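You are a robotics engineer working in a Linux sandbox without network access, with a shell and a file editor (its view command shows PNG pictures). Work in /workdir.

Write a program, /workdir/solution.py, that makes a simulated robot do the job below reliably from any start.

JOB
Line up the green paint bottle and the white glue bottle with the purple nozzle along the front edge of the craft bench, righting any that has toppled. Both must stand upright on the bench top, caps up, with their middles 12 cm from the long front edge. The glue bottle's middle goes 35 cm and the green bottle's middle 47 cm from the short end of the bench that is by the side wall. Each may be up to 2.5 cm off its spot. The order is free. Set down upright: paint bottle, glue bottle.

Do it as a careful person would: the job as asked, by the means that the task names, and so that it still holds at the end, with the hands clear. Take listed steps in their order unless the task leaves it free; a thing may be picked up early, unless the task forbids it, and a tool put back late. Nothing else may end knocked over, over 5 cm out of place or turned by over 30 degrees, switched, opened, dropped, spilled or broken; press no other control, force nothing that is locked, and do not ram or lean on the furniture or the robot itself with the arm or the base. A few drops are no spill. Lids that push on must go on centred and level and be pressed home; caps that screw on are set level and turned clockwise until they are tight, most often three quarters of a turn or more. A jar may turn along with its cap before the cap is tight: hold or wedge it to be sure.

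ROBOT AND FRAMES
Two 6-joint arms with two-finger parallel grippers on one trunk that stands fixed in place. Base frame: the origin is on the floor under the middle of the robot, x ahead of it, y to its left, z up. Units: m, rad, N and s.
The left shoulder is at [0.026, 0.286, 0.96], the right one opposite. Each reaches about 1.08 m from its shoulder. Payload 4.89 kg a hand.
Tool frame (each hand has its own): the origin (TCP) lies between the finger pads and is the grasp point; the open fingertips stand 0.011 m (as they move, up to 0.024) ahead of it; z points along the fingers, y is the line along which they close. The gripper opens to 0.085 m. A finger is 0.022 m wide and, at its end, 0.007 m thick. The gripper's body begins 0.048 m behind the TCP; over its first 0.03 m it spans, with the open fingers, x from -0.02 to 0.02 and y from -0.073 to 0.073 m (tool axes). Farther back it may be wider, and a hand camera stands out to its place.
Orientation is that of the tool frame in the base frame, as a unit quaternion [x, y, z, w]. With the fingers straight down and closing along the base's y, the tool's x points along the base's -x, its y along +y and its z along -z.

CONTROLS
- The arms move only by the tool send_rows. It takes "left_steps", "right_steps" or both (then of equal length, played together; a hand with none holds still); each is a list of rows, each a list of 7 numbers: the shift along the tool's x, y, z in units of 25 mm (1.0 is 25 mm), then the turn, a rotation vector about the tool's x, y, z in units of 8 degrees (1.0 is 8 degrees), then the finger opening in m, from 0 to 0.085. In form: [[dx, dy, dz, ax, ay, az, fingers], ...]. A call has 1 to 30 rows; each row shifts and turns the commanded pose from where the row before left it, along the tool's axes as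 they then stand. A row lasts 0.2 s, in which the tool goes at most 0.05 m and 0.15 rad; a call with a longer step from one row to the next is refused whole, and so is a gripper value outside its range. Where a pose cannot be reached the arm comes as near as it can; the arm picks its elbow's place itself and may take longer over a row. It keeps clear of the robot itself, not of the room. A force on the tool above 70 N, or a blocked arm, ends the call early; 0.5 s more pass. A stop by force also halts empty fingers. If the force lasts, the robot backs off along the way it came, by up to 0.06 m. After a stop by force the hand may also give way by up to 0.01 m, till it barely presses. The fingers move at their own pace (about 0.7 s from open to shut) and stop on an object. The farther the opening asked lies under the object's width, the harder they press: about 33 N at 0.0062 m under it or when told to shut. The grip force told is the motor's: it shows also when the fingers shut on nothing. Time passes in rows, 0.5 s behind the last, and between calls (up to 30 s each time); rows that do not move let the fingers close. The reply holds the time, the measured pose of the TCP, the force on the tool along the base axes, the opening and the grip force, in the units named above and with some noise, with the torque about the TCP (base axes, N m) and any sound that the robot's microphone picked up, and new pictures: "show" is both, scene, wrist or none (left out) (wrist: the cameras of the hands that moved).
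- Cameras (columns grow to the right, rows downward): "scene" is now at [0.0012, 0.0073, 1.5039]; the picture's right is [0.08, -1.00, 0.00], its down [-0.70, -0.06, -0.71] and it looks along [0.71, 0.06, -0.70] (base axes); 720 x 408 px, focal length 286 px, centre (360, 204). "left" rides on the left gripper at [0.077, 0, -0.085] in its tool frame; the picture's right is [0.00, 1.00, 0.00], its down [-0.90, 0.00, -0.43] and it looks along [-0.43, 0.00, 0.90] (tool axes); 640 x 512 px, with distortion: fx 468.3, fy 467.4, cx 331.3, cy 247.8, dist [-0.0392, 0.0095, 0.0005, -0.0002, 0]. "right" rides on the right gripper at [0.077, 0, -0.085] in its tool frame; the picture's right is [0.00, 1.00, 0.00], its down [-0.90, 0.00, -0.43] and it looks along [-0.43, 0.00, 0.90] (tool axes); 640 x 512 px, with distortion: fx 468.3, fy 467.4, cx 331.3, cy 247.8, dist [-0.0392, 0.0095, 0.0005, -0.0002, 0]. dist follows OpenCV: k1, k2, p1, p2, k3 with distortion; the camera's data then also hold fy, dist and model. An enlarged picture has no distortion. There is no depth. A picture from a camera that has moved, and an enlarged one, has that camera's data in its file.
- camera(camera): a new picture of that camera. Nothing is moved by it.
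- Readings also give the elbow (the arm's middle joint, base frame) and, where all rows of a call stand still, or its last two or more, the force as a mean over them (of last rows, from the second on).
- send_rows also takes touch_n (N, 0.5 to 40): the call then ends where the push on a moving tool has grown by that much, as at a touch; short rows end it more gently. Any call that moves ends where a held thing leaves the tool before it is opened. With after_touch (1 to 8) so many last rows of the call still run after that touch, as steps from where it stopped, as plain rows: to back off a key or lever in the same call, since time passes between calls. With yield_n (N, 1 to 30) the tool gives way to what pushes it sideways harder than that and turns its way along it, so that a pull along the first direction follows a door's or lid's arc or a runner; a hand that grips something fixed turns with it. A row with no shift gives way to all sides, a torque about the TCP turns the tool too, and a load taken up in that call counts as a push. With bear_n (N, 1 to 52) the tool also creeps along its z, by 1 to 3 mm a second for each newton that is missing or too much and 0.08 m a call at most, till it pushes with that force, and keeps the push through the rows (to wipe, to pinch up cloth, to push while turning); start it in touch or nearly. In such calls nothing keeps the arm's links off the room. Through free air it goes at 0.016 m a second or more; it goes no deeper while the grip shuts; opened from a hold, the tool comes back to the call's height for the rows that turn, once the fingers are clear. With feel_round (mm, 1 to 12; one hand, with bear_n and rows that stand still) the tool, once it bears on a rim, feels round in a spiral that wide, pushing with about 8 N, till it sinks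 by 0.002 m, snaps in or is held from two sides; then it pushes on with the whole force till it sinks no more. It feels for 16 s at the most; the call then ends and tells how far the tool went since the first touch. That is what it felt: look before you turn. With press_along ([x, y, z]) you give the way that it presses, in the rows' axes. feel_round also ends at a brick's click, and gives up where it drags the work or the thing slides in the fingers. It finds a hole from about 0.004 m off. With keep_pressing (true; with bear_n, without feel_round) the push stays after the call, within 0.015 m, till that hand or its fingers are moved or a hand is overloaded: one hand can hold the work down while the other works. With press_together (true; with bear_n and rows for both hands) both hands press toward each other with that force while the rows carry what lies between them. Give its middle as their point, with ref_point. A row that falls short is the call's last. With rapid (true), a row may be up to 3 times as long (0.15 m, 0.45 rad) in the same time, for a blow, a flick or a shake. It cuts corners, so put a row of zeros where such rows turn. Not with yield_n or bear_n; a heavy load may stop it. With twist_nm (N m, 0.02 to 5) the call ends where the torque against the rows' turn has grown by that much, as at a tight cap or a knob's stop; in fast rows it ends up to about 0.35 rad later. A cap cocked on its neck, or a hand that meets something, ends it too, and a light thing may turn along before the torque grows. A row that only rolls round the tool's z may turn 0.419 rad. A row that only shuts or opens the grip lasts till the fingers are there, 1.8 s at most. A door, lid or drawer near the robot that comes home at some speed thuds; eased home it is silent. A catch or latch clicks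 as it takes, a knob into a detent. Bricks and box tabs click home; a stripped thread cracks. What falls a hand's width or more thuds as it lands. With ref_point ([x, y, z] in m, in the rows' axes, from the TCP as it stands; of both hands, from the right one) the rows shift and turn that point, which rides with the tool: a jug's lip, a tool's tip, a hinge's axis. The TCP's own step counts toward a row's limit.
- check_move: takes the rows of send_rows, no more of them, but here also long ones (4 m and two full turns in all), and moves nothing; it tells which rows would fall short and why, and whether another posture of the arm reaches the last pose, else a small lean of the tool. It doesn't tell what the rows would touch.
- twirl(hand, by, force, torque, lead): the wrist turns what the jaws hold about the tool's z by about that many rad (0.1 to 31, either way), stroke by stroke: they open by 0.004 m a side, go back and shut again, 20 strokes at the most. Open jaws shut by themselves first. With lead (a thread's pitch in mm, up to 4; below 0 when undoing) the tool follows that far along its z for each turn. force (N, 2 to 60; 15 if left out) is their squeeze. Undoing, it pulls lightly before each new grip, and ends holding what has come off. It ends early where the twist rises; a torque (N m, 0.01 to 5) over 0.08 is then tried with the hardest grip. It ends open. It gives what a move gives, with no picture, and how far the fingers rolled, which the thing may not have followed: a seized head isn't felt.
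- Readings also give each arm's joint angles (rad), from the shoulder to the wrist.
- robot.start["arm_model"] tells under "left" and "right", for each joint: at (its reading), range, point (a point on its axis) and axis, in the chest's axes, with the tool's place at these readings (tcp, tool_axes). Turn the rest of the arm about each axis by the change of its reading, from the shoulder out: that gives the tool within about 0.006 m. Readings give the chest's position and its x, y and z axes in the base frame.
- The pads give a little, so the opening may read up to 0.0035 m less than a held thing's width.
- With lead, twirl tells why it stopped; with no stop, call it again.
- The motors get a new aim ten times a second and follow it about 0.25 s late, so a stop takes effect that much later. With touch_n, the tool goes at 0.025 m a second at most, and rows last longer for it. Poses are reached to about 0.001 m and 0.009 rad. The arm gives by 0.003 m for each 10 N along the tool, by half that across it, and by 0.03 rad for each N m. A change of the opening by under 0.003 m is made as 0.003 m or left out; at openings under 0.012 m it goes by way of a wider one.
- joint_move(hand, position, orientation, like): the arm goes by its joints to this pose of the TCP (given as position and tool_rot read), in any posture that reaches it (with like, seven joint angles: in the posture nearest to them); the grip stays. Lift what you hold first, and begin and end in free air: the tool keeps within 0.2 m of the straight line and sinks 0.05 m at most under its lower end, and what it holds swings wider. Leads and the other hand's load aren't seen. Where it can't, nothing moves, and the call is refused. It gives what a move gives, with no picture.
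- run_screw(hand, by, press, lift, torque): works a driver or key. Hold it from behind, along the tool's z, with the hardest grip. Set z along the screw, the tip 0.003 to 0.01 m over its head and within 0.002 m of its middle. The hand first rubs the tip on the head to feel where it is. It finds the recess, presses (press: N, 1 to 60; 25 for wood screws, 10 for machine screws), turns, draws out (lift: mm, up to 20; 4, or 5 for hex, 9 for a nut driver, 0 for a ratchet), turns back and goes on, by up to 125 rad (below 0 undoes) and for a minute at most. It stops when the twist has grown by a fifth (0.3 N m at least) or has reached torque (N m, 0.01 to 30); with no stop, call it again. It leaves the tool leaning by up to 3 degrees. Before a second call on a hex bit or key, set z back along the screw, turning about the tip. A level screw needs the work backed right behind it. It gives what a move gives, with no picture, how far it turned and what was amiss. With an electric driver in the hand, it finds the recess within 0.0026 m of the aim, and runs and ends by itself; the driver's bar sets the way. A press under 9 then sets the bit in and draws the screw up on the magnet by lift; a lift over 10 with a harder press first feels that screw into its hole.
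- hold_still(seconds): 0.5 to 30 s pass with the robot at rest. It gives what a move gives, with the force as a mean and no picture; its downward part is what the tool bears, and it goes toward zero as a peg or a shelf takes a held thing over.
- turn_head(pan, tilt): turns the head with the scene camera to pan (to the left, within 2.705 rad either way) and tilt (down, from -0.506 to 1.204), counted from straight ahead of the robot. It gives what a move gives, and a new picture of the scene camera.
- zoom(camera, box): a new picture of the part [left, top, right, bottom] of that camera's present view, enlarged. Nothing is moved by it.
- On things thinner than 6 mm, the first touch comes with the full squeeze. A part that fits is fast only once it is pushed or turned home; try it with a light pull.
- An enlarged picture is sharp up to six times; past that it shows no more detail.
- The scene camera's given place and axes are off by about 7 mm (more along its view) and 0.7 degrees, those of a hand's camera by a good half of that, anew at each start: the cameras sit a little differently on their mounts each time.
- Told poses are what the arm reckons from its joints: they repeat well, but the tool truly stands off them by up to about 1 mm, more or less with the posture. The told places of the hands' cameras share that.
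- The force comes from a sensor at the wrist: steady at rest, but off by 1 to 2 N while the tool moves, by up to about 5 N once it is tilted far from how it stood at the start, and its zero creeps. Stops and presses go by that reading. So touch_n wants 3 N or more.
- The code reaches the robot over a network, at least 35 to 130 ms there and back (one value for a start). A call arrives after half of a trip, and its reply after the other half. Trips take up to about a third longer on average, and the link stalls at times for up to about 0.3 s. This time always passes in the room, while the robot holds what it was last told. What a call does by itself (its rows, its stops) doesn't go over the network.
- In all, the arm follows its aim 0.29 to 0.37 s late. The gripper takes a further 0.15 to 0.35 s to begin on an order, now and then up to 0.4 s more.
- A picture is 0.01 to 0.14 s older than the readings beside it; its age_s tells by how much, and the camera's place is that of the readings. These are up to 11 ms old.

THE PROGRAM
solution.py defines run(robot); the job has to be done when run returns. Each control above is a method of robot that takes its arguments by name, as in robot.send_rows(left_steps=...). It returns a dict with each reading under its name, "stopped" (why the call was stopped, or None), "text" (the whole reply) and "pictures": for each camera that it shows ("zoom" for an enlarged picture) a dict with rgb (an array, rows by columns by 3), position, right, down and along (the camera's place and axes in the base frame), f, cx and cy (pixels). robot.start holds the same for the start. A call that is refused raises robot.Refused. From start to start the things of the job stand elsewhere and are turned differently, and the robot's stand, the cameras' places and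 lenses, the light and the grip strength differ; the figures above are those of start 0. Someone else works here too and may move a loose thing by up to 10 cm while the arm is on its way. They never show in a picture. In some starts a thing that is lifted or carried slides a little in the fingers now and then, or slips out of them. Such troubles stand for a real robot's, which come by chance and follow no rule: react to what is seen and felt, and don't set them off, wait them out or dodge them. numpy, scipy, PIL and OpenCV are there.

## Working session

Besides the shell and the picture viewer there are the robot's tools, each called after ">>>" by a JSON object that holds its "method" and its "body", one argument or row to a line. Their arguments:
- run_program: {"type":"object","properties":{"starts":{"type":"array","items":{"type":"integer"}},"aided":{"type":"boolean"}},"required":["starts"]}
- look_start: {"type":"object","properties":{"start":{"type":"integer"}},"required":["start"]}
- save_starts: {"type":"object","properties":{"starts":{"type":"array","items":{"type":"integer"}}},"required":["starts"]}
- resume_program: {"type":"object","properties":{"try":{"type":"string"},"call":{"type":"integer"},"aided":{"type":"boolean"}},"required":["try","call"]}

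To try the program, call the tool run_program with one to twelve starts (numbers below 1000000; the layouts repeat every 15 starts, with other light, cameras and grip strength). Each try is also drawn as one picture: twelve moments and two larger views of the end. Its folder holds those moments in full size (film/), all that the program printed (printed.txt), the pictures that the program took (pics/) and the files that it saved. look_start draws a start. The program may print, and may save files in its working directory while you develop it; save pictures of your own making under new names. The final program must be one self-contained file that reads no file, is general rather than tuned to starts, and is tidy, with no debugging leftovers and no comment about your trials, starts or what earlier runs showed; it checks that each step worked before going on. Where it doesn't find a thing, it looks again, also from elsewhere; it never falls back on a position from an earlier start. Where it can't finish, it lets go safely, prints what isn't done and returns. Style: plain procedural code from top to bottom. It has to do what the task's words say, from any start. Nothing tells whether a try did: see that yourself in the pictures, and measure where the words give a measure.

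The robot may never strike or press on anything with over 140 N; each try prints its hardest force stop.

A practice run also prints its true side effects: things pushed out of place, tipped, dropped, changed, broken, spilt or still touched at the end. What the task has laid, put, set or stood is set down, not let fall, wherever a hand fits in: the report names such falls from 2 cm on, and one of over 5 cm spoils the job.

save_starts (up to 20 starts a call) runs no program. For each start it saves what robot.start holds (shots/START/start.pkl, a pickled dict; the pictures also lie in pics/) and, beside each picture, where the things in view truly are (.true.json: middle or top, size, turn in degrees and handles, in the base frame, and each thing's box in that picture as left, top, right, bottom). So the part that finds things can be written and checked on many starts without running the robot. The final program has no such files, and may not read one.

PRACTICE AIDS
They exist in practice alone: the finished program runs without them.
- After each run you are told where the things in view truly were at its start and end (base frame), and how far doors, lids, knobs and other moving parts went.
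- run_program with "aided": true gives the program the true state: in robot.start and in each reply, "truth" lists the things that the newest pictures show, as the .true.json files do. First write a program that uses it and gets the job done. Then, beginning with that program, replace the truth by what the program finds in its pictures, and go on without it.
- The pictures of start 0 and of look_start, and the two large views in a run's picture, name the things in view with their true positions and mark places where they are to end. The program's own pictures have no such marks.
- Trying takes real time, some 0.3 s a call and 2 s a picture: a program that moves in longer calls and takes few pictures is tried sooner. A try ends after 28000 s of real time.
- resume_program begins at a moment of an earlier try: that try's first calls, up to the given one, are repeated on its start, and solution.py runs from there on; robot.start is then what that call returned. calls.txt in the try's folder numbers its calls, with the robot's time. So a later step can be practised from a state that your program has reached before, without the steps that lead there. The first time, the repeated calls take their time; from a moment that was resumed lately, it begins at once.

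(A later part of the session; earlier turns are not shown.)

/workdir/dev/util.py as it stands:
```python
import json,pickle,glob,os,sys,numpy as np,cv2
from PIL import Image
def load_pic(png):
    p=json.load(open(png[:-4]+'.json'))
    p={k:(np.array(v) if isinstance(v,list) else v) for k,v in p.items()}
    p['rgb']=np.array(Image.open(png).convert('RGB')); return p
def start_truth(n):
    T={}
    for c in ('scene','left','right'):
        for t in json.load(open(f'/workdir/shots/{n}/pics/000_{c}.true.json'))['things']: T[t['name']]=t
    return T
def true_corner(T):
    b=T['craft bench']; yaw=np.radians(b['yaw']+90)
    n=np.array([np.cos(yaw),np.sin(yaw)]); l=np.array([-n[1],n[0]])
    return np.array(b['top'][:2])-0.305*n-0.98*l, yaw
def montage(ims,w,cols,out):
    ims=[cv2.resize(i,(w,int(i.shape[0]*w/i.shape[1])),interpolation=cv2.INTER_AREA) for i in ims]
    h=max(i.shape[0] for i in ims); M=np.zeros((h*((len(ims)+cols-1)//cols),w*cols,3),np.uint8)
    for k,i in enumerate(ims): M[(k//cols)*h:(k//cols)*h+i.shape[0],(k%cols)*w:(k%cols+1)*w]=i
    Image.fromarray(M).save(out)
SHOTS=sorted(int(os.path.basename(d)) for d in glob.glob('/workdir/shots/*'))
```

View /tmp/a.png

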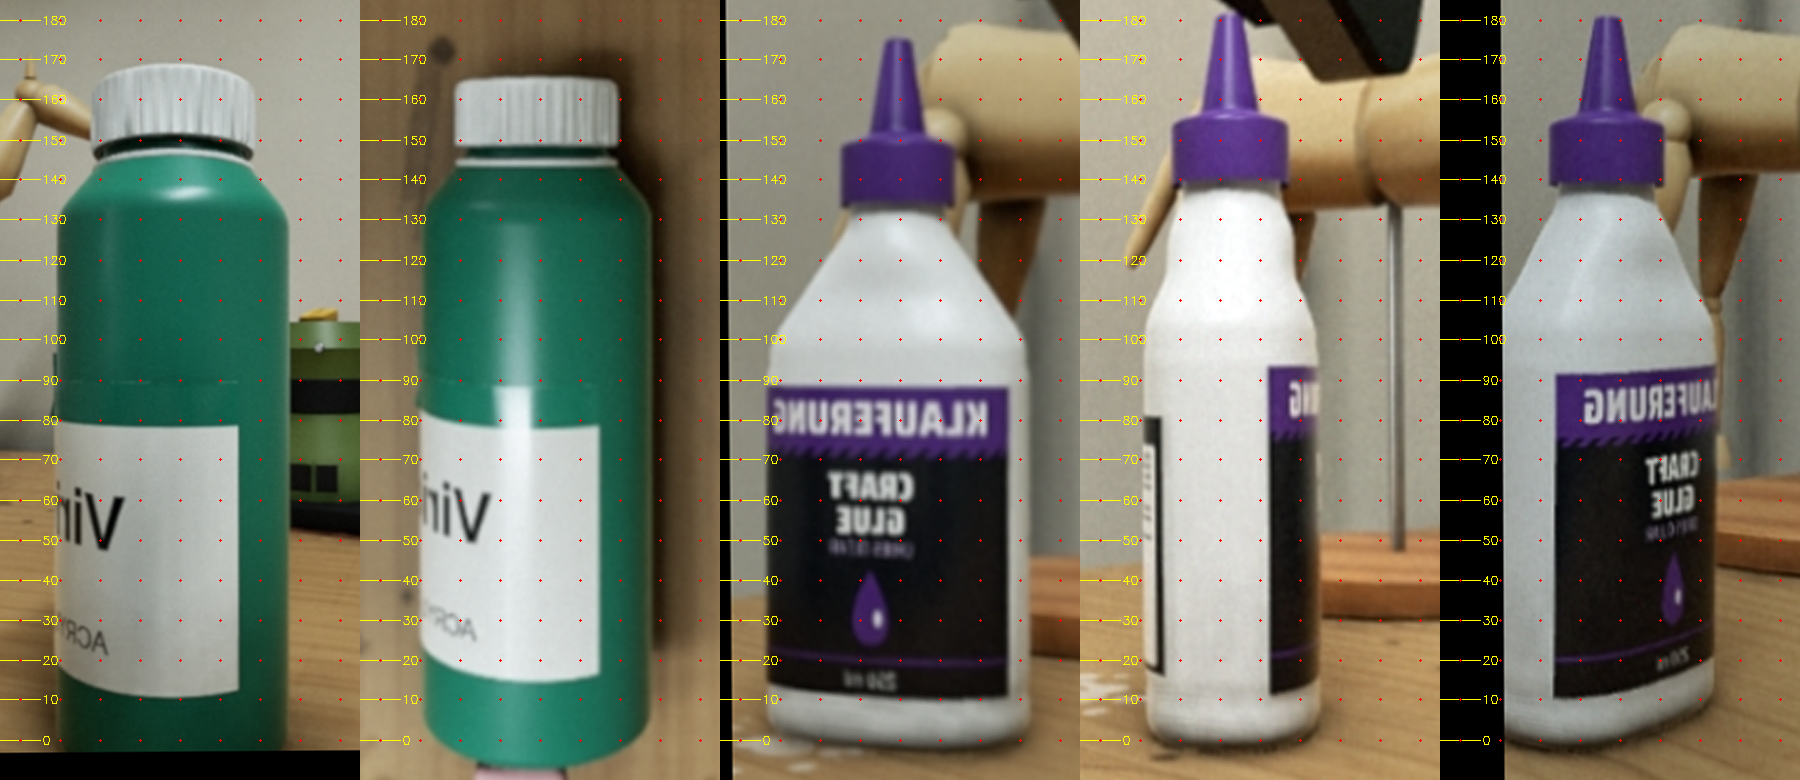

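```bash
cd /workdir; cat > dev/p1_head.py <<'EOF'
"""Stand the paint bottle and the glue bottle on their spots at the front of the craft bench.

Poses are 4 x 4 matrices in the base frame. The bench's frame has its origin on the top, at the
front corner by the side wall, with x into the bench and y along the front edge. A thing's frame
has its origin in the middle of its foot, with z toward its top and x along its wide side.
"""
import cv2
import numpy as np
from scipy.optimize import minimize
from scipy.spatial.transform import Rotation

HANDS = ("left", "right")
UP = np.array([0.0, 0.0, 1.0])
OPEN = 0.085
FINGERTIP = 0.011        # how far the open fingertips stand ahead of the TCP
CARRY_HEIGHT = 0.016     # gap between a carried thing and the bench
ON_SPOT = 0.013          # a bottle farther than this from its spot is set down anew

BENCH_DEPTH, BENCH_LENGTH = 0.61, 1.96
USUAL_BENCH_HEIGHT = 0.85    # a first guess; the true height is felt with the fingertips
WALL_GAP = 0.08              # the arms go no farther than this past the bench's end
BACK_ROW = 0.29              # tall things may stand from this depth on

# Colour classes of a pixel, and how well each class speaks for each kind of surface.
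UNSEEN, WOOD, GREEN, PURPLE, PINK, WHITE, DARK, OTHER = range(8)
EVIDENCE = {
    "green":       [0, -1.0, 1.0, -1.0, -1.0, -0.4, 0.0, -0.5],
    "green label": [0, -1.0, 0.8, -1.0, -1.0, 0.8, 0.3, 0.0],
    "white":       [0, -1.0, -1.0, -1.0, -1.0, 1.0, -0.1, 0.0],
    "dark label":  [0, -1.0, -1.0, 0.6, -0.5, 0.8, 0.5, 0.0],
    "purple":      [0, -2.0, -2.0, 3.0, -1.0, -1.5, 0.0, -1.0],
    "pink":        [0, -1.0, -1.0, -1.0, 1.0, -0.7, -0.2, -0.2],
}

# outline: rings (height, half width, half thickness, squareness, surface up to the next ring).
# mark: the colour to search for, and the height at which it shows.
# A grip is (height on the axis, angle to the axis, TCP's distance short of the axis, width).
THINGS = {
    "paint bottle": {
        "outline": [(0.0, 0.0283, 0.0283, 2, "green"), (0.022, 0.0283, 0.0283, 2, "green label"),
                    (0.078, 0.0283, 0.0283, 2, "green"), (0.128, 0.0283, 0.0283, 2, "green"),
                    (0.142, 0.0195, 0.0195, 2, "white"), (0.161, 0.020, 0.020, 2, None)],
        "mark": (GREEN, 0.09),
        "standing grip": (0.126, 15, 0.0, 0.056),
        "lying grip": (0.089, 65, 0.003, 0.056),
        "spot": (0.12, 0.47),
    },
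    "glue bottle": {
        "outline": [(0.0, 0.0325, 0.021, 2.6, "dark label"), (0.088, 0.0325, 0.021, 2.6, "white"),
                    (0.100, 0.0320, 0.0205, 2.6, "white"), (0.133, 0.0140, 0.0140, 2, "purple"),
                    (0.150, 0.0145, 0.0145, 2, "purple"), (0.151, 0.0075, 0.0075, 2, "purple"),
                    (0.175, 0.0035, 0.0035, 2, None)],
        "mark": (PURPLE, 0.146),
        "standing grip": (0.152, 15, 0.0, 0.029),
        "lying grip": (0.075, 65, 0.006, 0.064),
        "spot": (0.12, 0.35),
    },
    "eraser": {
        "outline": [(0.0, 0.011, 0.007, 6, "pink"), (0.055, 0.011, 0.007, 6, None)],
        "mark": (PINK, 0.0275),
        "lying grip": (0.040, 55, 0.024, 0.021),
    },
}
BOTTLES = ("paint bottle", "glue bottle")


# ---------------------------------------------------------------- geometry

def unit(vector):
    return np.asarray(vector, float) / np.linalg.norm(vector)


def turn(rotation_vector):
    return Rotation.from_rotvec(rotation_vector).as_matrix()


def make_pose(position, rotation=np.eye(3)):
    pose = np.eye(4)
    pose[:3, :3], pose[:3, 3] = rotation, position
    return pose


def axes_from(z, x_hint):
    """The rotation whose z axis is z and whose x axis is nearest to x_hint."""
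    z = unit(z)
    y = unit(np.cross(z, x_hint))
    return np.column_stack([np.cross(y, z), y, z])


def shifted(pose, shift):
    return make_pose(pose[:3, 3] + shift, pose[:3, :3])


def backed(tool, distance):
    return shifted(tool, -distance * tool[:3, 2])


def to_world(pose, points):
    return np.asarray(points) @ pose[:3, :3].T + pose[:3, 3]


def to_local(pose, points):
    return (np.asarray(points) - pose[:3, 3]) @ pose[:3, :3]


def outline_rings(name):
    """Points round each ring of a thing's outline, in its own frame."""
    angles = np.linspace(0, 2 * np.pi, 24, endpoint=False)
    c, s = np.cos(angles), np.sin(angles)
    return np.array([np.column_stack([a * np.sign(c) * np.abs(c) ** (2 / power),
                                      b * np.sign(s) * np.abs(s) ** (2 / power), 0 * c + z])
                     for z, a, b, power, _ in THINGS[name]["outline"]])


RINGS = {name: outline_rings(name) for name in THINGS}


def length_of(name):
    return THINGS[name]["outline"][-1][0]


def middle_of(name, pose):
    return to_world(pose, UP * length_of(name) / 2)


def lowest_of(name, pose):
    return to_world(pose, RINGS[name])[..., 2].min()


def is_standing(pose):
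    return pose[2, 2] > 0.7


def resting_pose(name, x, y, heading, lean, height):
    """A thing with its middle over (x, y), leant toward the heading, resting at that height."""
    rotation = turn(UP * (heading + np.pi / 2)) @ turn([lean, 0, 0])
    pose = make_pose([x, y, 0] - rotation[:, 2] * length_of(name) / 2, rotation)
    return shifted(pose, UP * (height - lowest_of(name, pose)))


EOF
cat > dev/p2_vision.py <<'EOF'
# ---------------------------------------------------------------- pictures

def project(view, points):
    """Pixels of points in the base frame, and their depths."""
    local = to_local(view["pose"], points)
    depth = local[..., 2]
    return view["centre"] + view["f"] * local[..., :2] / np.maximum(depth, 1e-3)[..., None], depth


def on_level(view, pixel, height):
    """Where the pixel's ray meets the level at that height; None if it looks away from it."""
    ray = view["pose"][:3, :3] @ np.append((pixel - view["centre"]) / view["f"], 1.0)
    reach = (height - view["pose"][2, 3]) / min(ray[2], -1e-6)
    return view["pose"][:3, 3] + reach * ray if 0 < reach < 2.5 else None


def colour_classes(rgb):
    """The class of each pixel, by its colour ratios, with the bench's wood as the reference."""
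    smooth = cv2.GaussianBlur(rgb.astype(np.float32), (0, 0), 0.8) + 8
    red, blue = np.log(smooth[..., 0] / smooth[..., 1]), np.log(smooth[..., 2] / smooth[..., 1])
    light = smooth.max(axis=2) / 160
    woody = (red > 0.05) & (red < 0.42) & (blue < -0.3) & (light > 0.45)
    if woody.mean() > 0.08:
        red += np.clip(0.22 - np.median(red[woody]), -0.1, 0.1)
        blue += np.clip(-0.41 - np.median(blue[woody]), -0.1, 0.1)
        light /= np.median(light[woody])
    classes = np.full(red.shape, OTHER, np.uint8)
    classes[(np.abs(red) < 0.2) & (blue > -0.2) & (blue < 0.25) & (red - blue < 0.3)] = WHITE
    classes[(red > 0.1) & (red < 0.4) & (blue < -0.25) & (red - blue > 0.44)] = WOOD
    classes[(red > 0.2) & (red < 0.62) & (blue > -0.1) & (blue < 0.2)] = PINK
    classes[light < 0.3] = DARK
    classes[(red < -0.35) & (blue > red + 0.15) & (blue < -0.02)] = GREEN
    classes[(blue > 0.33) & (red > 0.12) & (blue > red)] = PURPLE
    return classes


def make_view(picture, tool=None, opening=OPEN):
    """A picture without distortion, as colour classes; a hand's own fingers are left unseen."""
    rgb, f, centre = picture["rgb"], picture["f"], np.array([picture["cx"], picture["cy"]])
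    if picture.get("dist") is not None:
        ideal = np.array([[f, 0, centre[0]], [0, f, centre[1]], [0, 0, 1]])
        lens = ideal.copy()
        lens[1, 1] = picture.get("fy", f)
        rgb = cv2.undistort(rgb, lens, np.asarray(picture["dist"], float), None, ideal)
    rotation = np.column_stack([picture["right"], picture["down"], picture["along"]])
    view = {"pose": make_pose(picture["position"], rotation), "f": f, "centre": centre,
            "classes": colour_classes(rgb)}
    if tool is not None:
        tip = FINGERTIP + 0.002 + 0.013 * np.sqrt(max(0.0, 1 - opening / OPEN))
        inner = opening / 2 - 0.002
        for side in (-1, 1):
            finger = [[x, side * y, z] for x in (-0.013, 0.014)
                      for y, z in ((inner, tip), (inner + 0.014, tip), (inner, -0.06), (0.1, -0.06))]
            pixels, _ = project(view, to_world(tool, finger))
            cv2.fillConvexPoly(view["classes"], cv2.convexHull(pixels.astype(np.int32)), UNSEEN)
    return view


def classes_at(view, points):
    """The colour class that the view shows at each point."""
    pixels, depth = project(view, points)
    rows, columns = view["classes"].shape
    u, v = np.rint(pixels[..., 0]).astype(int), np.rint(pixels[..., 1]).astype(int)
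    inside = (depth > 0.02) & (u >= 0) & (u < columns) & (v >= 0) & (v < rows)
    return np.where(inside, view["classes"][v * inside, u * inside], UNSEEN)


def climb(score, start, steps, rounds=2):
    """The parameters near start that give the highest score."""
    best = np.array(start, float)
    for shrink in 0.4 ** np.arange(rounds):
        simplex = np.vstack([np.zeros(len(steps)), np.eye(len(steps))]) * shrink
        found = minimize(lambda offset: -score(best + offset * steps), simplex[0], method="Nelder-Mead",
                         options={"initial_simplex": simplex, "xatol": 0.02, "fatol": np.inf})
        best = best + found.x * steps
    return best


# ---------------------------------------------------------------- the bench in pictures

def rough_bench(view, height):
    """The bench's frame from a far view: a wooden top, with no wood before, behind or right of it."""
    cell, cells = 0.01, 340
    ticks = (np.arange(cells) - cells / 2) * cell
    grid = np.stack(np.meshgrid(ticks, ticks, [height], indexing="ij"), axis=-1)[:, :, 0]
    depth = round(BENCH_DEPTH / cell)

    def mean_over(sums, x0, x1, y0, y1):
        def corner(x, y):
            return sums[20 + x:cells - 80 + x, 20 + y:cells - 100 + y]
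        return (corner(x1, y1) - corner(x0, y1) - corner(x1, y0) + corner(x0, y0)) / ((x1 - x0) * (y1 - y0))

    best_score, best = 0.8, None
    for heading in np.radians(np.arange(-180, 180, 2.5)):
        rotation = turn(UP * heading)
        if rotation[:, 0] @ view["pose"][:3, 2] < 0:
            continue
        sums = cv2.integral((classes_at(view, grid @ rotation.T) == WOOD).astype(np.uint8))
        score = (mean_over(sums, 0, depth, 0, 100) + mean_over(sums, 0, depth, 0, 15)
                 - mean_over(sums, 0, depth, -15, 0) - mean_over(sums, depth, depth + 12, 0, 100)
                 - 0.5 * mean_over(sums, -12, 0, 0, 100))
        i, j = np.unravel_index(score.argmax(), score.shape)
        if score[i, j] > best_score:
            best_score, best = score[i, j], make_pose(rotation @ grid[20 + i, 20 + j], rotation)
    return best


def exact_bench(view, bench, height):
    """The bench's frame from a view straight down on its corner; None if the edges don't show."""
    def frame(values):
        return make_pose([values[0], values[1], height], turn(UP * values[2]))

    def contrasts(values, band):
        across = np.linspace(0.1, 1, 8) * band
        front = np.stack(np.meshgrid(across, np.arange(0.01, 0.5, 0.004), [0]), axis=-1).reshape(-1, 3)
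        end = np.stack(np.meshgrid(np.arange(0.01, 0.25, 0.003), across, [0]), axis=-1).reshape(-1, 3)
        result = []
        for points, mirror in ((front, [-1, 1, 1]), (end, [1, -1, 1])):
            inner = classes_at(view, to_world(frame(values), points))
            outer = classes_at(view, to_world(frame(values), points * mirror))
            seen = (inner != UNSEEN) & (outer != UNSEEN)
            difference = (inner[seen] == WOOD).sum() - (outer[seen] == WOOD).sum()
            result.append(difference / max(seen.sum(), 0.4 * len(points)))
        return result

    values = [bench[0, 3], bench[1, 3], np.arctan2(bench[1, 0], bench[0, 0])]
    for band in (0.10, 0.03, 0.008):
        values = climb(lambda v: sum(contrasts(v, band)), values, np.array([0.4, 0.4, 1.2]) * band)
    return frame(values) if min(contrasts(values, 0.008)) > 0.6 else None


# ---------------------------------------------------------------- things in pictures

def draw_thing(view, name, pose):
    """Counts of pixels for each part of the thing (rows) and each colour class (columns)."""
    rings = RINGS[name]
    counts = np.zeros((len(rings) - 1, 8))
    pixels, depth = project(view, to_world(pose, rings))
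    low = np.maximum(pixels.min(axis=(0, 1)), 0).astype(int)
    high = np.minimum(pixels.max(axis=(0, 1)) + 2, view["classes"].shape[::-1]).astype(int)
    if depth.min() < 0.005 or (high <= low).any():
        return counts
    classes = view["classes"][low[1]:high[1], low[0]:high[0]]
    parts = np.zeros(classes.shape, np.uint8)
    corners = np.rint((pixels - low) * 8).astype(np.int32)
    eye, heights = to_local(pose, view["pose"][:3, 3])[2], rings[:, 0, 2]
    for i in np.argsort(-np.maximum(heights[:-1] - eye, eye - heights[1:])):
        hull = cv2.convexHull(corners[i:i + 2].reshape(-1, 2))
        cv2.fillConvexPoly(parts, hull, 8 * (int(i) + 1), shift=3)
    return np.bincount((parts + classes).ravel(), minlength=8 * len(rings)).reshape(-1, 8)[1:]


def evidence_table(name):
    return np.array([EVIDENCE[ring[4]] for ring in THINGS[name]["outline"][:-1]])


def match_score(view, name, pose):
    return (draw_thing(view, name, pose) * evidence_table(name)).sum()


def match_quality(view, name, pose):
    """From -1 to 1: how well the picture agrees with the thing in that pose."""
    counts, table = draw_thing(view, name, pose)[:, 1:], evidence_table(name)[:, 1:]
    marked = table.argmax(axis=1) + 1 == THINGS[name]["mark"][0]
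    got, most = (counts * table).sum(axis=1), counts.sum(axis=1) * table.max(axis=1)
    return min(got.sum() / (most.sum() + 20), got[marked].sum() / (most[marked].sum() + 20) + 0.15)


def share_in_view(view, name, pose):
    return (classes_at(view, to_world(pose, RINGS[name])) != UNSEEN).mean()


def find_resting(view, name, bench, least_quality=0.6):
    """The pose of a thing that stands or lies on the bench; None if the view doesn't show it."""
    height, (colour, mark_height) = bench[2, 3], THINGS[name]["mark"]
    _, _, stats, centres = cv2.connectedComponentsWithStats((view["classes"] == colour).astype(np.uint8))
    areas = stats[1:, cv2.CC_STAT_AREA]
    best_score, best = 0, None
    for blob in np.argsort(-areas)[:6]:
        for lean, level in ((0, mark_height), (np.pi / 2, THINGS[name]["outline"][0][2])):
            mark = on_level(view, centres[1 + blob], height + level)
            if mark is None or areas[blob] < max(8, 0.05 * areas.max()):
                continue
            depth, along, _ = to_local(bench, mark)
            if not (0 < depth < BENCH_DEPTH and 0 < along < BENCH_LENGTH):
                continue

            def pose(values):
                return resting_pose(name, *values, lean, height)

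            def score(values):
                return match_score(view, name, pose(values))

            offset = np.sin(lean) * (mark_height - length_of(name) / 2)
            seeds = [[mark[0] - offset * np.cos(a), mark[1] - offset * np.sin(a), a]
                     for a in np.radians(np.arange(0, 360 if lean else 180, 20))]
            for seed in sorted(seeds, key=score, reverse=True)[:3 if lean else 1]:
                values = climb(score, seed, np.array([0.012, 0.012, 0.2]))
                if score(values) > best_score and match_quality(view, name, pose(values)) > least_quality:
                    best_score, best = score(values), pose(values)
    return best


def find_in_hand(view, name, tool, hold):
    """The thing's pose in the tool's frame, after it may have slid or swung between the pads."""
    def slid(values):
        return make_pose(values[:3], turn([0, values[3], 0])) @ hold

    def score(values):
        return match_score(view, name, tool @ slid(values))

    seeds = [[*(-slide * hold[:3, 2]), swing] for slide in (0, 0.015, 0.03) for swing in (0, -0.2, 0.2, -0.5, 0.5)]
    found = [climb(score, seed, np.array([0.005, 0.003, 0.005, 0.08]))
             for seed in sorted(seeds, key=score, reverse=True)[:2]]
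    return slid(max(found, key=score))


EOF
cat > dev/t_vis.py <<'EOF'
from util import *
import time
exec(open('p1_head.py').read()+open('p2_vision.py').read())
PAL=np.array([[0,0,90],[190,150,80],[0,200,100],[160,0,255],[255,130,170],[255,255,255],[0,0,0],[120,120,120]],np.uint8)
def tool_of(s,h): return make_pose(s[h+'_position'],Rotation.from_quat(s[h+'_tool_rot']).as_matrix())
def overlay(view,things):
    im=PAL[view['classes']].copy()
    for name,pose in things:
        if pose is None: continue
        px,_=project(view,to_world(pose,RINGS[name]))
        for i in range(len(px)-1): cv2.polylines(im,[cv2.convexHull(px[i:i+2].reshape(-1,2).astype(np.int32))],True,(255,0,0),1)
    return im
if __name__=='__main__':
  ims=[]
  for n in SHOTS:
    s=pickle.load(open(f'../shots/{n}/start.pkl','rb')); T=start_truth(n); c,yaw=true_corner(T)
    B=make_pose([*c,0.86],turn(UP*yaw)); t0=time.time()
    v=make_view(s['pictures']['scene']); b=rough_bench(v,0.85)
    out=f"{n:3d} bench "+(str((to_local(B,b[:3,3])[:2]*1000).round().astype(int))+f" {np.degrees(np.arctan2(b[1,0],b[0,0])-yaw):.0f}" if b is not None else 'None')
    for cam in ('scene','left','right'):
        if cam!='scene': v=make_view(s['pictures'][cam],tool_of(s,cam))
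        th=[]
        for name in BOTTLES:
            p=find_resting(v,name,B); th.append((name,p))
            if p is not None: out+=f" |{cam[0]}{name[0]} {'S' if is_standing(p) else 'L%.0f'%np.degrees(np.arctan2(p[1,2],p[0,2]))} {((middle_of(name,p)-T[name]['centre'])[:2]*1000).round().astype(int)} q{match_quality(v,name,p):.2f}"
        if n in (1,4,7,10): ims.append(overlay(v,th))
    print(out,f'{time.time()-t0:.1f}s')
  montage(ims,480,3,'/tmp/a.png')
EOF
cd dev; python3 t_vis.py
```

```text
  0 bench [ 20 -10] 0 |sp L-89 [  1 -10] q0.67 |sg L-18 [103 -44] q0.68 |lp L-90 [ 2 -3] q0.87 |rg S [5 0] q0.81 0.8s
  1 bench [-10  -1] 0 |sg L27 [87 49] q0.78 |lp L-46 [ 5 -4] q0.70 0.7s
  2 bench [ 30 -10] 0 |sp L-89 [2 0] q0.63 |sg L-12 [ 96 -27] q0.70 |lp L-91 [10 -5] q0.89 |rg S [ 1 -1] q0.79 0.8s
  3 bench [-2 -5] -2 |sp L-90 [ -2 -15] q0.73 |lp L-90 [ 6 -5] q0.86 |rg S [-6  0] q0.71 0.8s
  4 bench [50  0] 0 |sp L-92 [24  2] q0.68 |sg L-13 [116 -24] q0.75 |lp L-90 [-1 -2] q0.83 |rp L-81 [1 0] q0.75 |rg S [ 4 -5] q0.81 1.0s
  5 bench [10 -6] -2 |sp L-90 [ 9 -7] q0.69 |sg L-15 [101 -38] q0.70 |lp L-90 [ 9 -8] q0.89 |rg S [8 3] q0.75 0.8s
  6 bench [-11  15] -2 |sp L-91 [10  3] q0.69 |sg L-22 [116 -29] q0.67 |lp L-90 [ 2 -6] q0.84 |rg S [-6 -4] q0.81 0.9s
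  7 bench [10  0] 0 |sp L-91 [ 6 -9] q0.69 |lp L-90 [ 2 -6] q0.84 |rg S [-5  0] q0.77 0.8s
  8 bench [ 30 -10] 0 |sp L-89 [3 3] q0.70 |lp L-90 [-4 -2] q0.85 |rp L-74 [1 3] q0.78 |rg S [-4 -4] q0.79 1.0s
  9 bench [11 14] -2 |sp L-89 [16  7] q0.76 |sg L-15 [103 -21] q0.62 |lp L-90 [ 0 -5] q0.89 |rg S [-7 -3] q0.84 0.8s
 10 bench [0 0] 0 |sp L-91 [-11  -2] q0.68 |sg L-15 [ 86 -34] q0.76 |lp L-90 [9 4] q0.85 |rg S [1 0] q0.72 0.9s
 11 bench [ 30 -20] 0 |sp L-90 [ 4 -7] q0.75 |sg S [  8 -12] q0.66 |lp L-90 [-4 -7] q0.85 |rg S [7 1] q0.90 0.8s
 12 bench [ 20 -20] 0 |sp L-90 [-4 -7] q0.78 |sg S [  1 -13] q0.70 |lp L-89 [-1  2] q0.86 |rg S [-15  -5] q0.67 0.9s
 13 bench [ 20 -10] 0 |sp L-90 [1 3] q0.68 |lp L-90 [-1 -4] q0.82 |rg S [-6  2] q0.72 0.9s
 14 bench [ 31 -14] 2 |sp L-88 [ -3 -12] q0.66 |sg L-19 [ 92 -34] q0.76 |lp L-90 [2 0] q0.87 |rg S [5 1] q0.81 0.8s
 16 bench [-10   9] 0 |sg L25 [74 43] q0.69 |lp L-46 [-1 -1] q0.68 0.7s
 31 bench [-30 509] -90 |sg S [-2 -8] q0.63 0.7s
 46 bench [ 17 544] -92 |sg L28 [101  67] q0.73 |lp L-45 [ 6 -9] q0.74 0.7s
 61 bench [40 -1] 0 |sp L-44 [3 8] q0.77 |sg L27 [93 52] q0.68 |lp L-44 [-2 -4] q0.80 |lg S [-3 -1] q0.91 0.8s
 76 bench [10 -1] 0 |sg L28 [80 35] q0.72 |lp L-45 [-1 -1] q0.72 0.7s
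 91 bench [ -1 -16] 3 |sg L29 [65 25] q0.71 |lp L-135 [-238  381] q0.93 0.8s
100 bench [ 50 -10] 0 |sp L-89 [14  8] q0.73 |sg L-17 [121 -31] q0.69 |lp L-90 [-3 -6] q0.84 |rg S [ 6 -1] q0.79 0.9s
101 bench [30  0] 0 |sp L-88 [3 6] q0.74 |sg L-13 [ 97 -15] q0.60 |lp L-90 [ 4 -1] q0.88 |rg S [-8 -3] q0.82 0.8s
102 bench [21 14] -2 |sp L-88 [17 11] q0.77 |lp L-91 [-3  0] q0.85 |rg S [4 7] q0.79 0.8s
103 bench [60  0] 0 |sp L-90 [22  8] q0.69 |lp L-90 [-5  3] q0.81 |rg S [-3  5] q0.72 0.8s
104 bench [ 0 10] 0 |sp L-90 [-8 11] q0.71 |sg L-16 [ 86 -15] q0.63 |lp L-90 [2 0] q0.87 |rg S [ 6 -1] q0.88 0.8s
105 bench [-38   2] -5 |sp L-90 [11 -7] q0.75 |lp L-90 [-5  3] q0.87 |rg S [ 3 -1] q0.86 0.8s
107 bench [-9 15] -2 |sp L-89 [9 8] q0.70 |sg L-14 [103 -15] q0.75 |lp L-90 [-1  0] q0.78 |rg S [-12  -1] q0.72 1.0s
108 bench [-39  42] -5 |sp L-90 [ 6 13] q0.74 |lp L-90 [-12  -4] q0.87 |rg S [-1 -5] q0.74 0.8s
109 bench [20  0] 0 |sp L-88 [-5  5] q0.74 |sg S [-5  4] q0.63 |lp L-90 [8 2] q0.85 |rg S [ 0 -5] q0.80 1.1s
110 bench [40 20] 0 |sp L-90 [10 24] q0.75 |sg L-10 [96 -2] q0.71 |lp L-91 [-4 -1] q0.87 |rg S [-5  4] q0.65 0.9s
111 bench [30  0] 0 |sp L-91 [8 1] q0.73 |sg L-22 [105 -31] q0.69 |lp L-91 [-1 -6] q0.88 |rg S [-6  1] q0.73 0.9s
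112 bench [40 10] 0 |sp L-91 [11  3] q0.72 |lp L-90 [-3 -5] q0.79 |rg S [10  5] q0.77 0.8s
113 bench [30 10] 0 |sp L-90 [13  8] q0.65 |sg L-16 [114 -24] q0.71 |lp L-90 [-4  0] q0.81 |rg S [3 0] q0.81 0.9s
114 bench [ 20 -10] 0 |sp L-91 [ 4 -6] q0.70 |sg L-18 [104 -41] q0.64 |lp L-90 [-2 -8] q0.83 |rg S [ 1 -2] q0.85 0.9s
```

View /tmp/a.png

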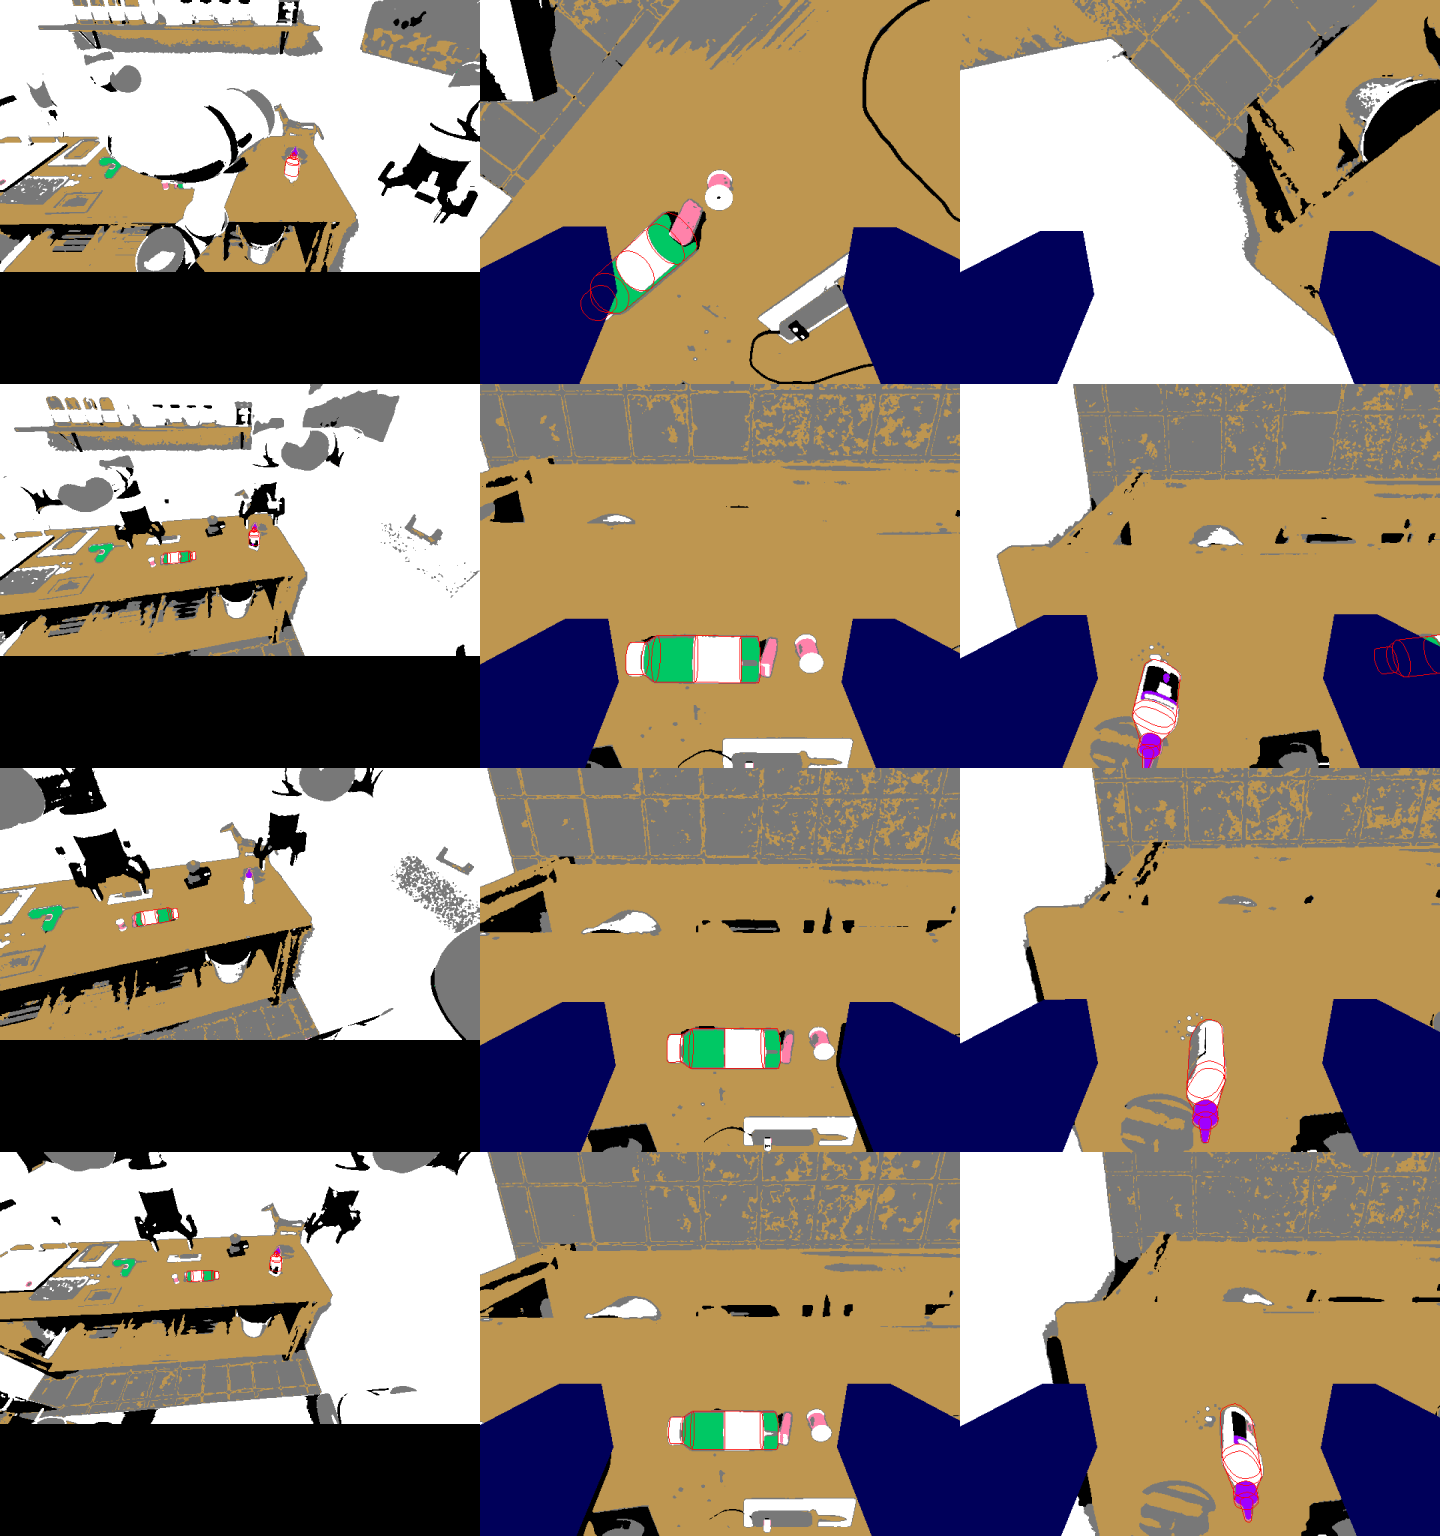

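```bash
cd /workdir; cat > dev/p3_arm.py <<'EOF'
# ---------------------------------------------------------------- the arms' geometry

# Balls (x, y, z, radius) that cover the open hand, in the tool's frame; the fingertips come first.
HAND_BALLS = np.array(
    [[0, side * y, z, radius] for y, z, radius in
     ((0.047, 0.0, 0.012), (0.052, -0.025, 0.016), (0.055, -0.055, 0.022)) for side in (-1, 1)]
    + [[0, 0, -0.08, 0.035], [0.077, 0, -0.095, 0.028], [0, 0, -0.125, 0.045], [0, 0, -0.18, 0.045],
       [0, 0, -0.24, 0.05], [0, 0, -0.27, 0.05]])
FINGER_BALLS = 6


def read_arm(start, hand):
    """The arm's joints and tool in the base frame, at the joint readings 'at'."""
    model = start["arm_model"][hand]
    chest = make_pose(start["chest position"], np.array(start["chest axes"]).T)
    return {"at": np.array(model["at"]), "range": np.array(model["range"]),
            "points": to_world(chest, model["point"]), "axes": np.array(model["axis"]) @ chest[:3, :3].T,
            "tool": chest @ make_pose(model["tcp"], np.array(model["tool_axes"]).T)}


def forward(arm, joints):
    """For rows of joint angles: the tool's poses, and a point and the axis of every joint."""
    chain = np.tile(np.eye(4), (len(joints), 1, 1))
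    points, axes = [], []
    for point, axis, change in zip(arm["points"], arm["axes"], (joints - arm["at"]).T):
        points.append(chain[:, :3, :3] @ point + chain[:, :3, 3])
        axes.append(chain[:, :3, :3] @ axis)
        step = np.tile(np.eye(4), (len(joints), 1, 1))
        step[:, :3, :3] = turn(change[:, None] * axis)
        step[:, :3, 3] = point - step[:, :3, :3] @ point
        chain = chain @ step
    return chain @ arm["tool"], np.stack(points, axis=1), np.stack(axes, axis=1)


def inverse(arm, tools):
    """Joint angles (elbow up) for each tool pose, and whether they reach it with room to spare."""
    tools = np.asarray(tools)
    joints = np.tile(arm["at"], (len(tools), 1))
    misses, active = np.ones(len(tools)), np.arange(len(tools))
    for _ in range(40):
        reached, points, axes = forward(arm, joints[active])
        twist = Rotation.from_matrix(tools[active, :3, :3] @ reached[:, :3, :3].transpose(0, 2, 1))
        error = np.hstack([tools[active, :3, 3] - reached[:, :3, 3], 0.3 * twist.as_rotvec()])
        effect = np.concatenate([np.cross(axes, reached[:, None, :3, 3] - points), 0.3 * axes], axis=2)
        normal = effect.transpose(0, 2, 1) @ effect + 1e-4 * np.eye(6)
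        change = (effect @ np.linalg.solve(normal, error[..., None]))[..., 0]
        joints[active] += change / np.maximum(1, np.abs(change).max(axis=1, keepdims=True) / 0.3)
        misses[active] = np.linalg.norm(error, axis=1)
        active = np.flatnonzero(misses > 3e-4)
        if not len(active):
            break
    joints[:, 6] = (joints[:, 6] + np.pi) % (2 * np.pi) - np.pi
    room = np.minimum(joints - arm["range"][:, 0], arm["range"][:, 1] - joints)
    good = (misses < 1e-3) & (np.delete(room, 2, axis=1).min(axis=1) > 0.15) & (joints[:, 3] > 0.35)
    return joints, good & (np.abs(joints[:, 5] - np.pi / 2) < 1.2)


def arm_balls(arm, joints):
    """Balls (x, y, z, radius) that cover the hand and the arm, for rows of joint angles."""
    tools, points, axes = forward(arm, joints)
    shoulder, elbow, forearm_end, wrist = points[:, 1], points[:, 3], points[:, 4], points[:, 5]
    upper_end = elbow - axes[:, 1] * np.sum((elbow - shoulder) * axes[:, 1], axis=1, keepdims=True)
    centres = [(tools @ np.append(ball[:3], 1))[:, :3] for ball in HAND_BALLS]
    radii = list(HAND_BALLS[:, 3])
    for start, end, count, radius in ((forearm_end, wrist, 3, 0.058), (elbow, forearm_end, 8, 0.05),
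                                      (upper_end, elbow, 3, 0.072), (shoulder, upper_end, 8, 0.062)):
        centres += [start + (end - start) * share for share in np.linspace(0, 1, count)]
        radii += [radius] * count
    return np.dstack([np.stack(centres, axis=1), np.tile(radii, (len(joints), 1))])


def thing_balls(name, pose):
    outline = np.array([ring[:2] for ring in THINGS[name]["outline"]])
    heights = np.linspace(0.15, 0.92, 6) * length_of(name)
    return np.column_stack([to_world(pose, heights[:, None] * UP), np.interp(heights, *outline.T) + 0.002])


def least_gap(balls, others):
    """The smallest gap between two sets of balls."""
    apart = np.linalg.norm(balls.reshape(-1, 1, 4)[..., :3] - others[:, :3], axis=2)
    return (apart - balls.reshape(-1, 1, 4)[..., 3] - others[:, 3]).min(initial=1.0)


EOF
cat > dev/t_cal.py <<'EOF'
from util import *
from scipy.optimize import least_squares
exec(open('p1_head.py').read()+open('p2_vision.py').read()+open('p3_arm.py').read())
import time
def feats(png):
    p=load_pic(png); v=make_view(p)
    K=np.array([[p['f'],0,p['cx']],[0,p['f'],p['cy']],[0,0,1]]); L=K.copy(); L[1,1]=p['fy']
    g=cv2.cvtColor(cv2.undistort(p['rgb'],L,p['dist'],None,K),cv2.COLOR_RGB2GRAY)
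    m=cv2.morphologyEx((v['classes']==WOOD).astype(np.uint8),cv2.MORPH_CLOSE,np.ones((11,11),np.uint8)); m=cv2.erode(m,np.ones((9,9),np.uint8))
    k,d=cv2.SIFT_create(1500,contrastThreshold=0.008).detectAndCompute(g,m)
    return v,np.array([x.pt for x in k]),d
for s in (0,2,3,4,5,6):
  for h,ids in (('left',(0,2,19)),('right',(0,20,32))):
    fs=[f'../runs/004_start{s}/pics/{i:03d}_{h}.png' for i in ids]
    if not all(map(os.path.exists,fs)): continue
    F=[feats(f) for f in fs]; out=[]
    for a,b in ((0,1),(0,2),(1,2)):
        M=[m for m,n in cv2.BFMatcher().knnMatch(F[a][2],F[b][2],k=2) if m.distance<0.8*n.distance]
        e=[]
        for m in M:
            pa=on_level(F[a][0],F[a][1][m.queryIdx],0.86); pb=on_level(F[b][0],F[b][1][m.trainIdx],0.86)
            if pa is not None and pb is not None: e.append(np.linalg.norm(pa-pb))
        out.append((len(M),int((np.array(e)<0.02).sum())))
    print(s,h,[len(f[1]) for f in F],out)
s=pickle.load(open('../shots/0/start.pkl','rb')); arm=read_arm(s,'left')
q=np.array([[0.086, 0.654, 0.0, 1.669, 2.512, 0.443, 1.78],[0.401, 0.754, 0.0, 0.714, 1.283, 1.974, 2.014]]); T=forward(arm,q)[0]; print(T[:,:3,3]); t=time.time(); j,g=inverse(arm,np.tile(T,(1000,1,1))); print(j[:2].round(3),g[:2],time.time()-t)
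EOF
cd dev; python3 t_cal.py
```

```text
0 left [1129, 958, 1136] [(104, 44), (171, 97), (90, 42)]
0 right [1126, 954, 917] [(132, 76), (134, 73), (112, 72)]
2 left [1217, 1032, 1203] [(102, 49), (168, 78), (63, 22)]
2 right [1111, 1039, 919] [(129, 85), (90, 42), (150, 90)]
3 left [1035, 900, 1113] [(95, 34), (133, 54), (59, 21)]
3 right [1166, 1042, 993] [(194, 129), (109, 52), (191, 142)]
4 left [1171, 977, 1186] [(105, 46), (201, 111), (90, 40)]
4 right [1073, 1003, 900] [(126, 67), (127, 54), (134, 87)]
5 left [1091, 924, 1122] [(105, 39), (206, 111), (72, 38)]
5 right [1161, 942, 936] [(143, 97), (87, 37), (174, 127)]
6 left [1109, 1084, 1101] [(117, 60), (173, 95), (95, 52)]
6 right [763, 682, 856] [(109, 72), (91, 52), (102, 68)]
[[0.68963864 0.01129307 0.94626675]
 [0.72429454 0.09557486 1.07268453]]
[[0.086 0.654 0.    1.669 2.512 0.443 1.78 ]
 [0.401 0.754 0.    0.714 1.283 1.974 2.014]] [ True  True] 0.07562708854675293
```

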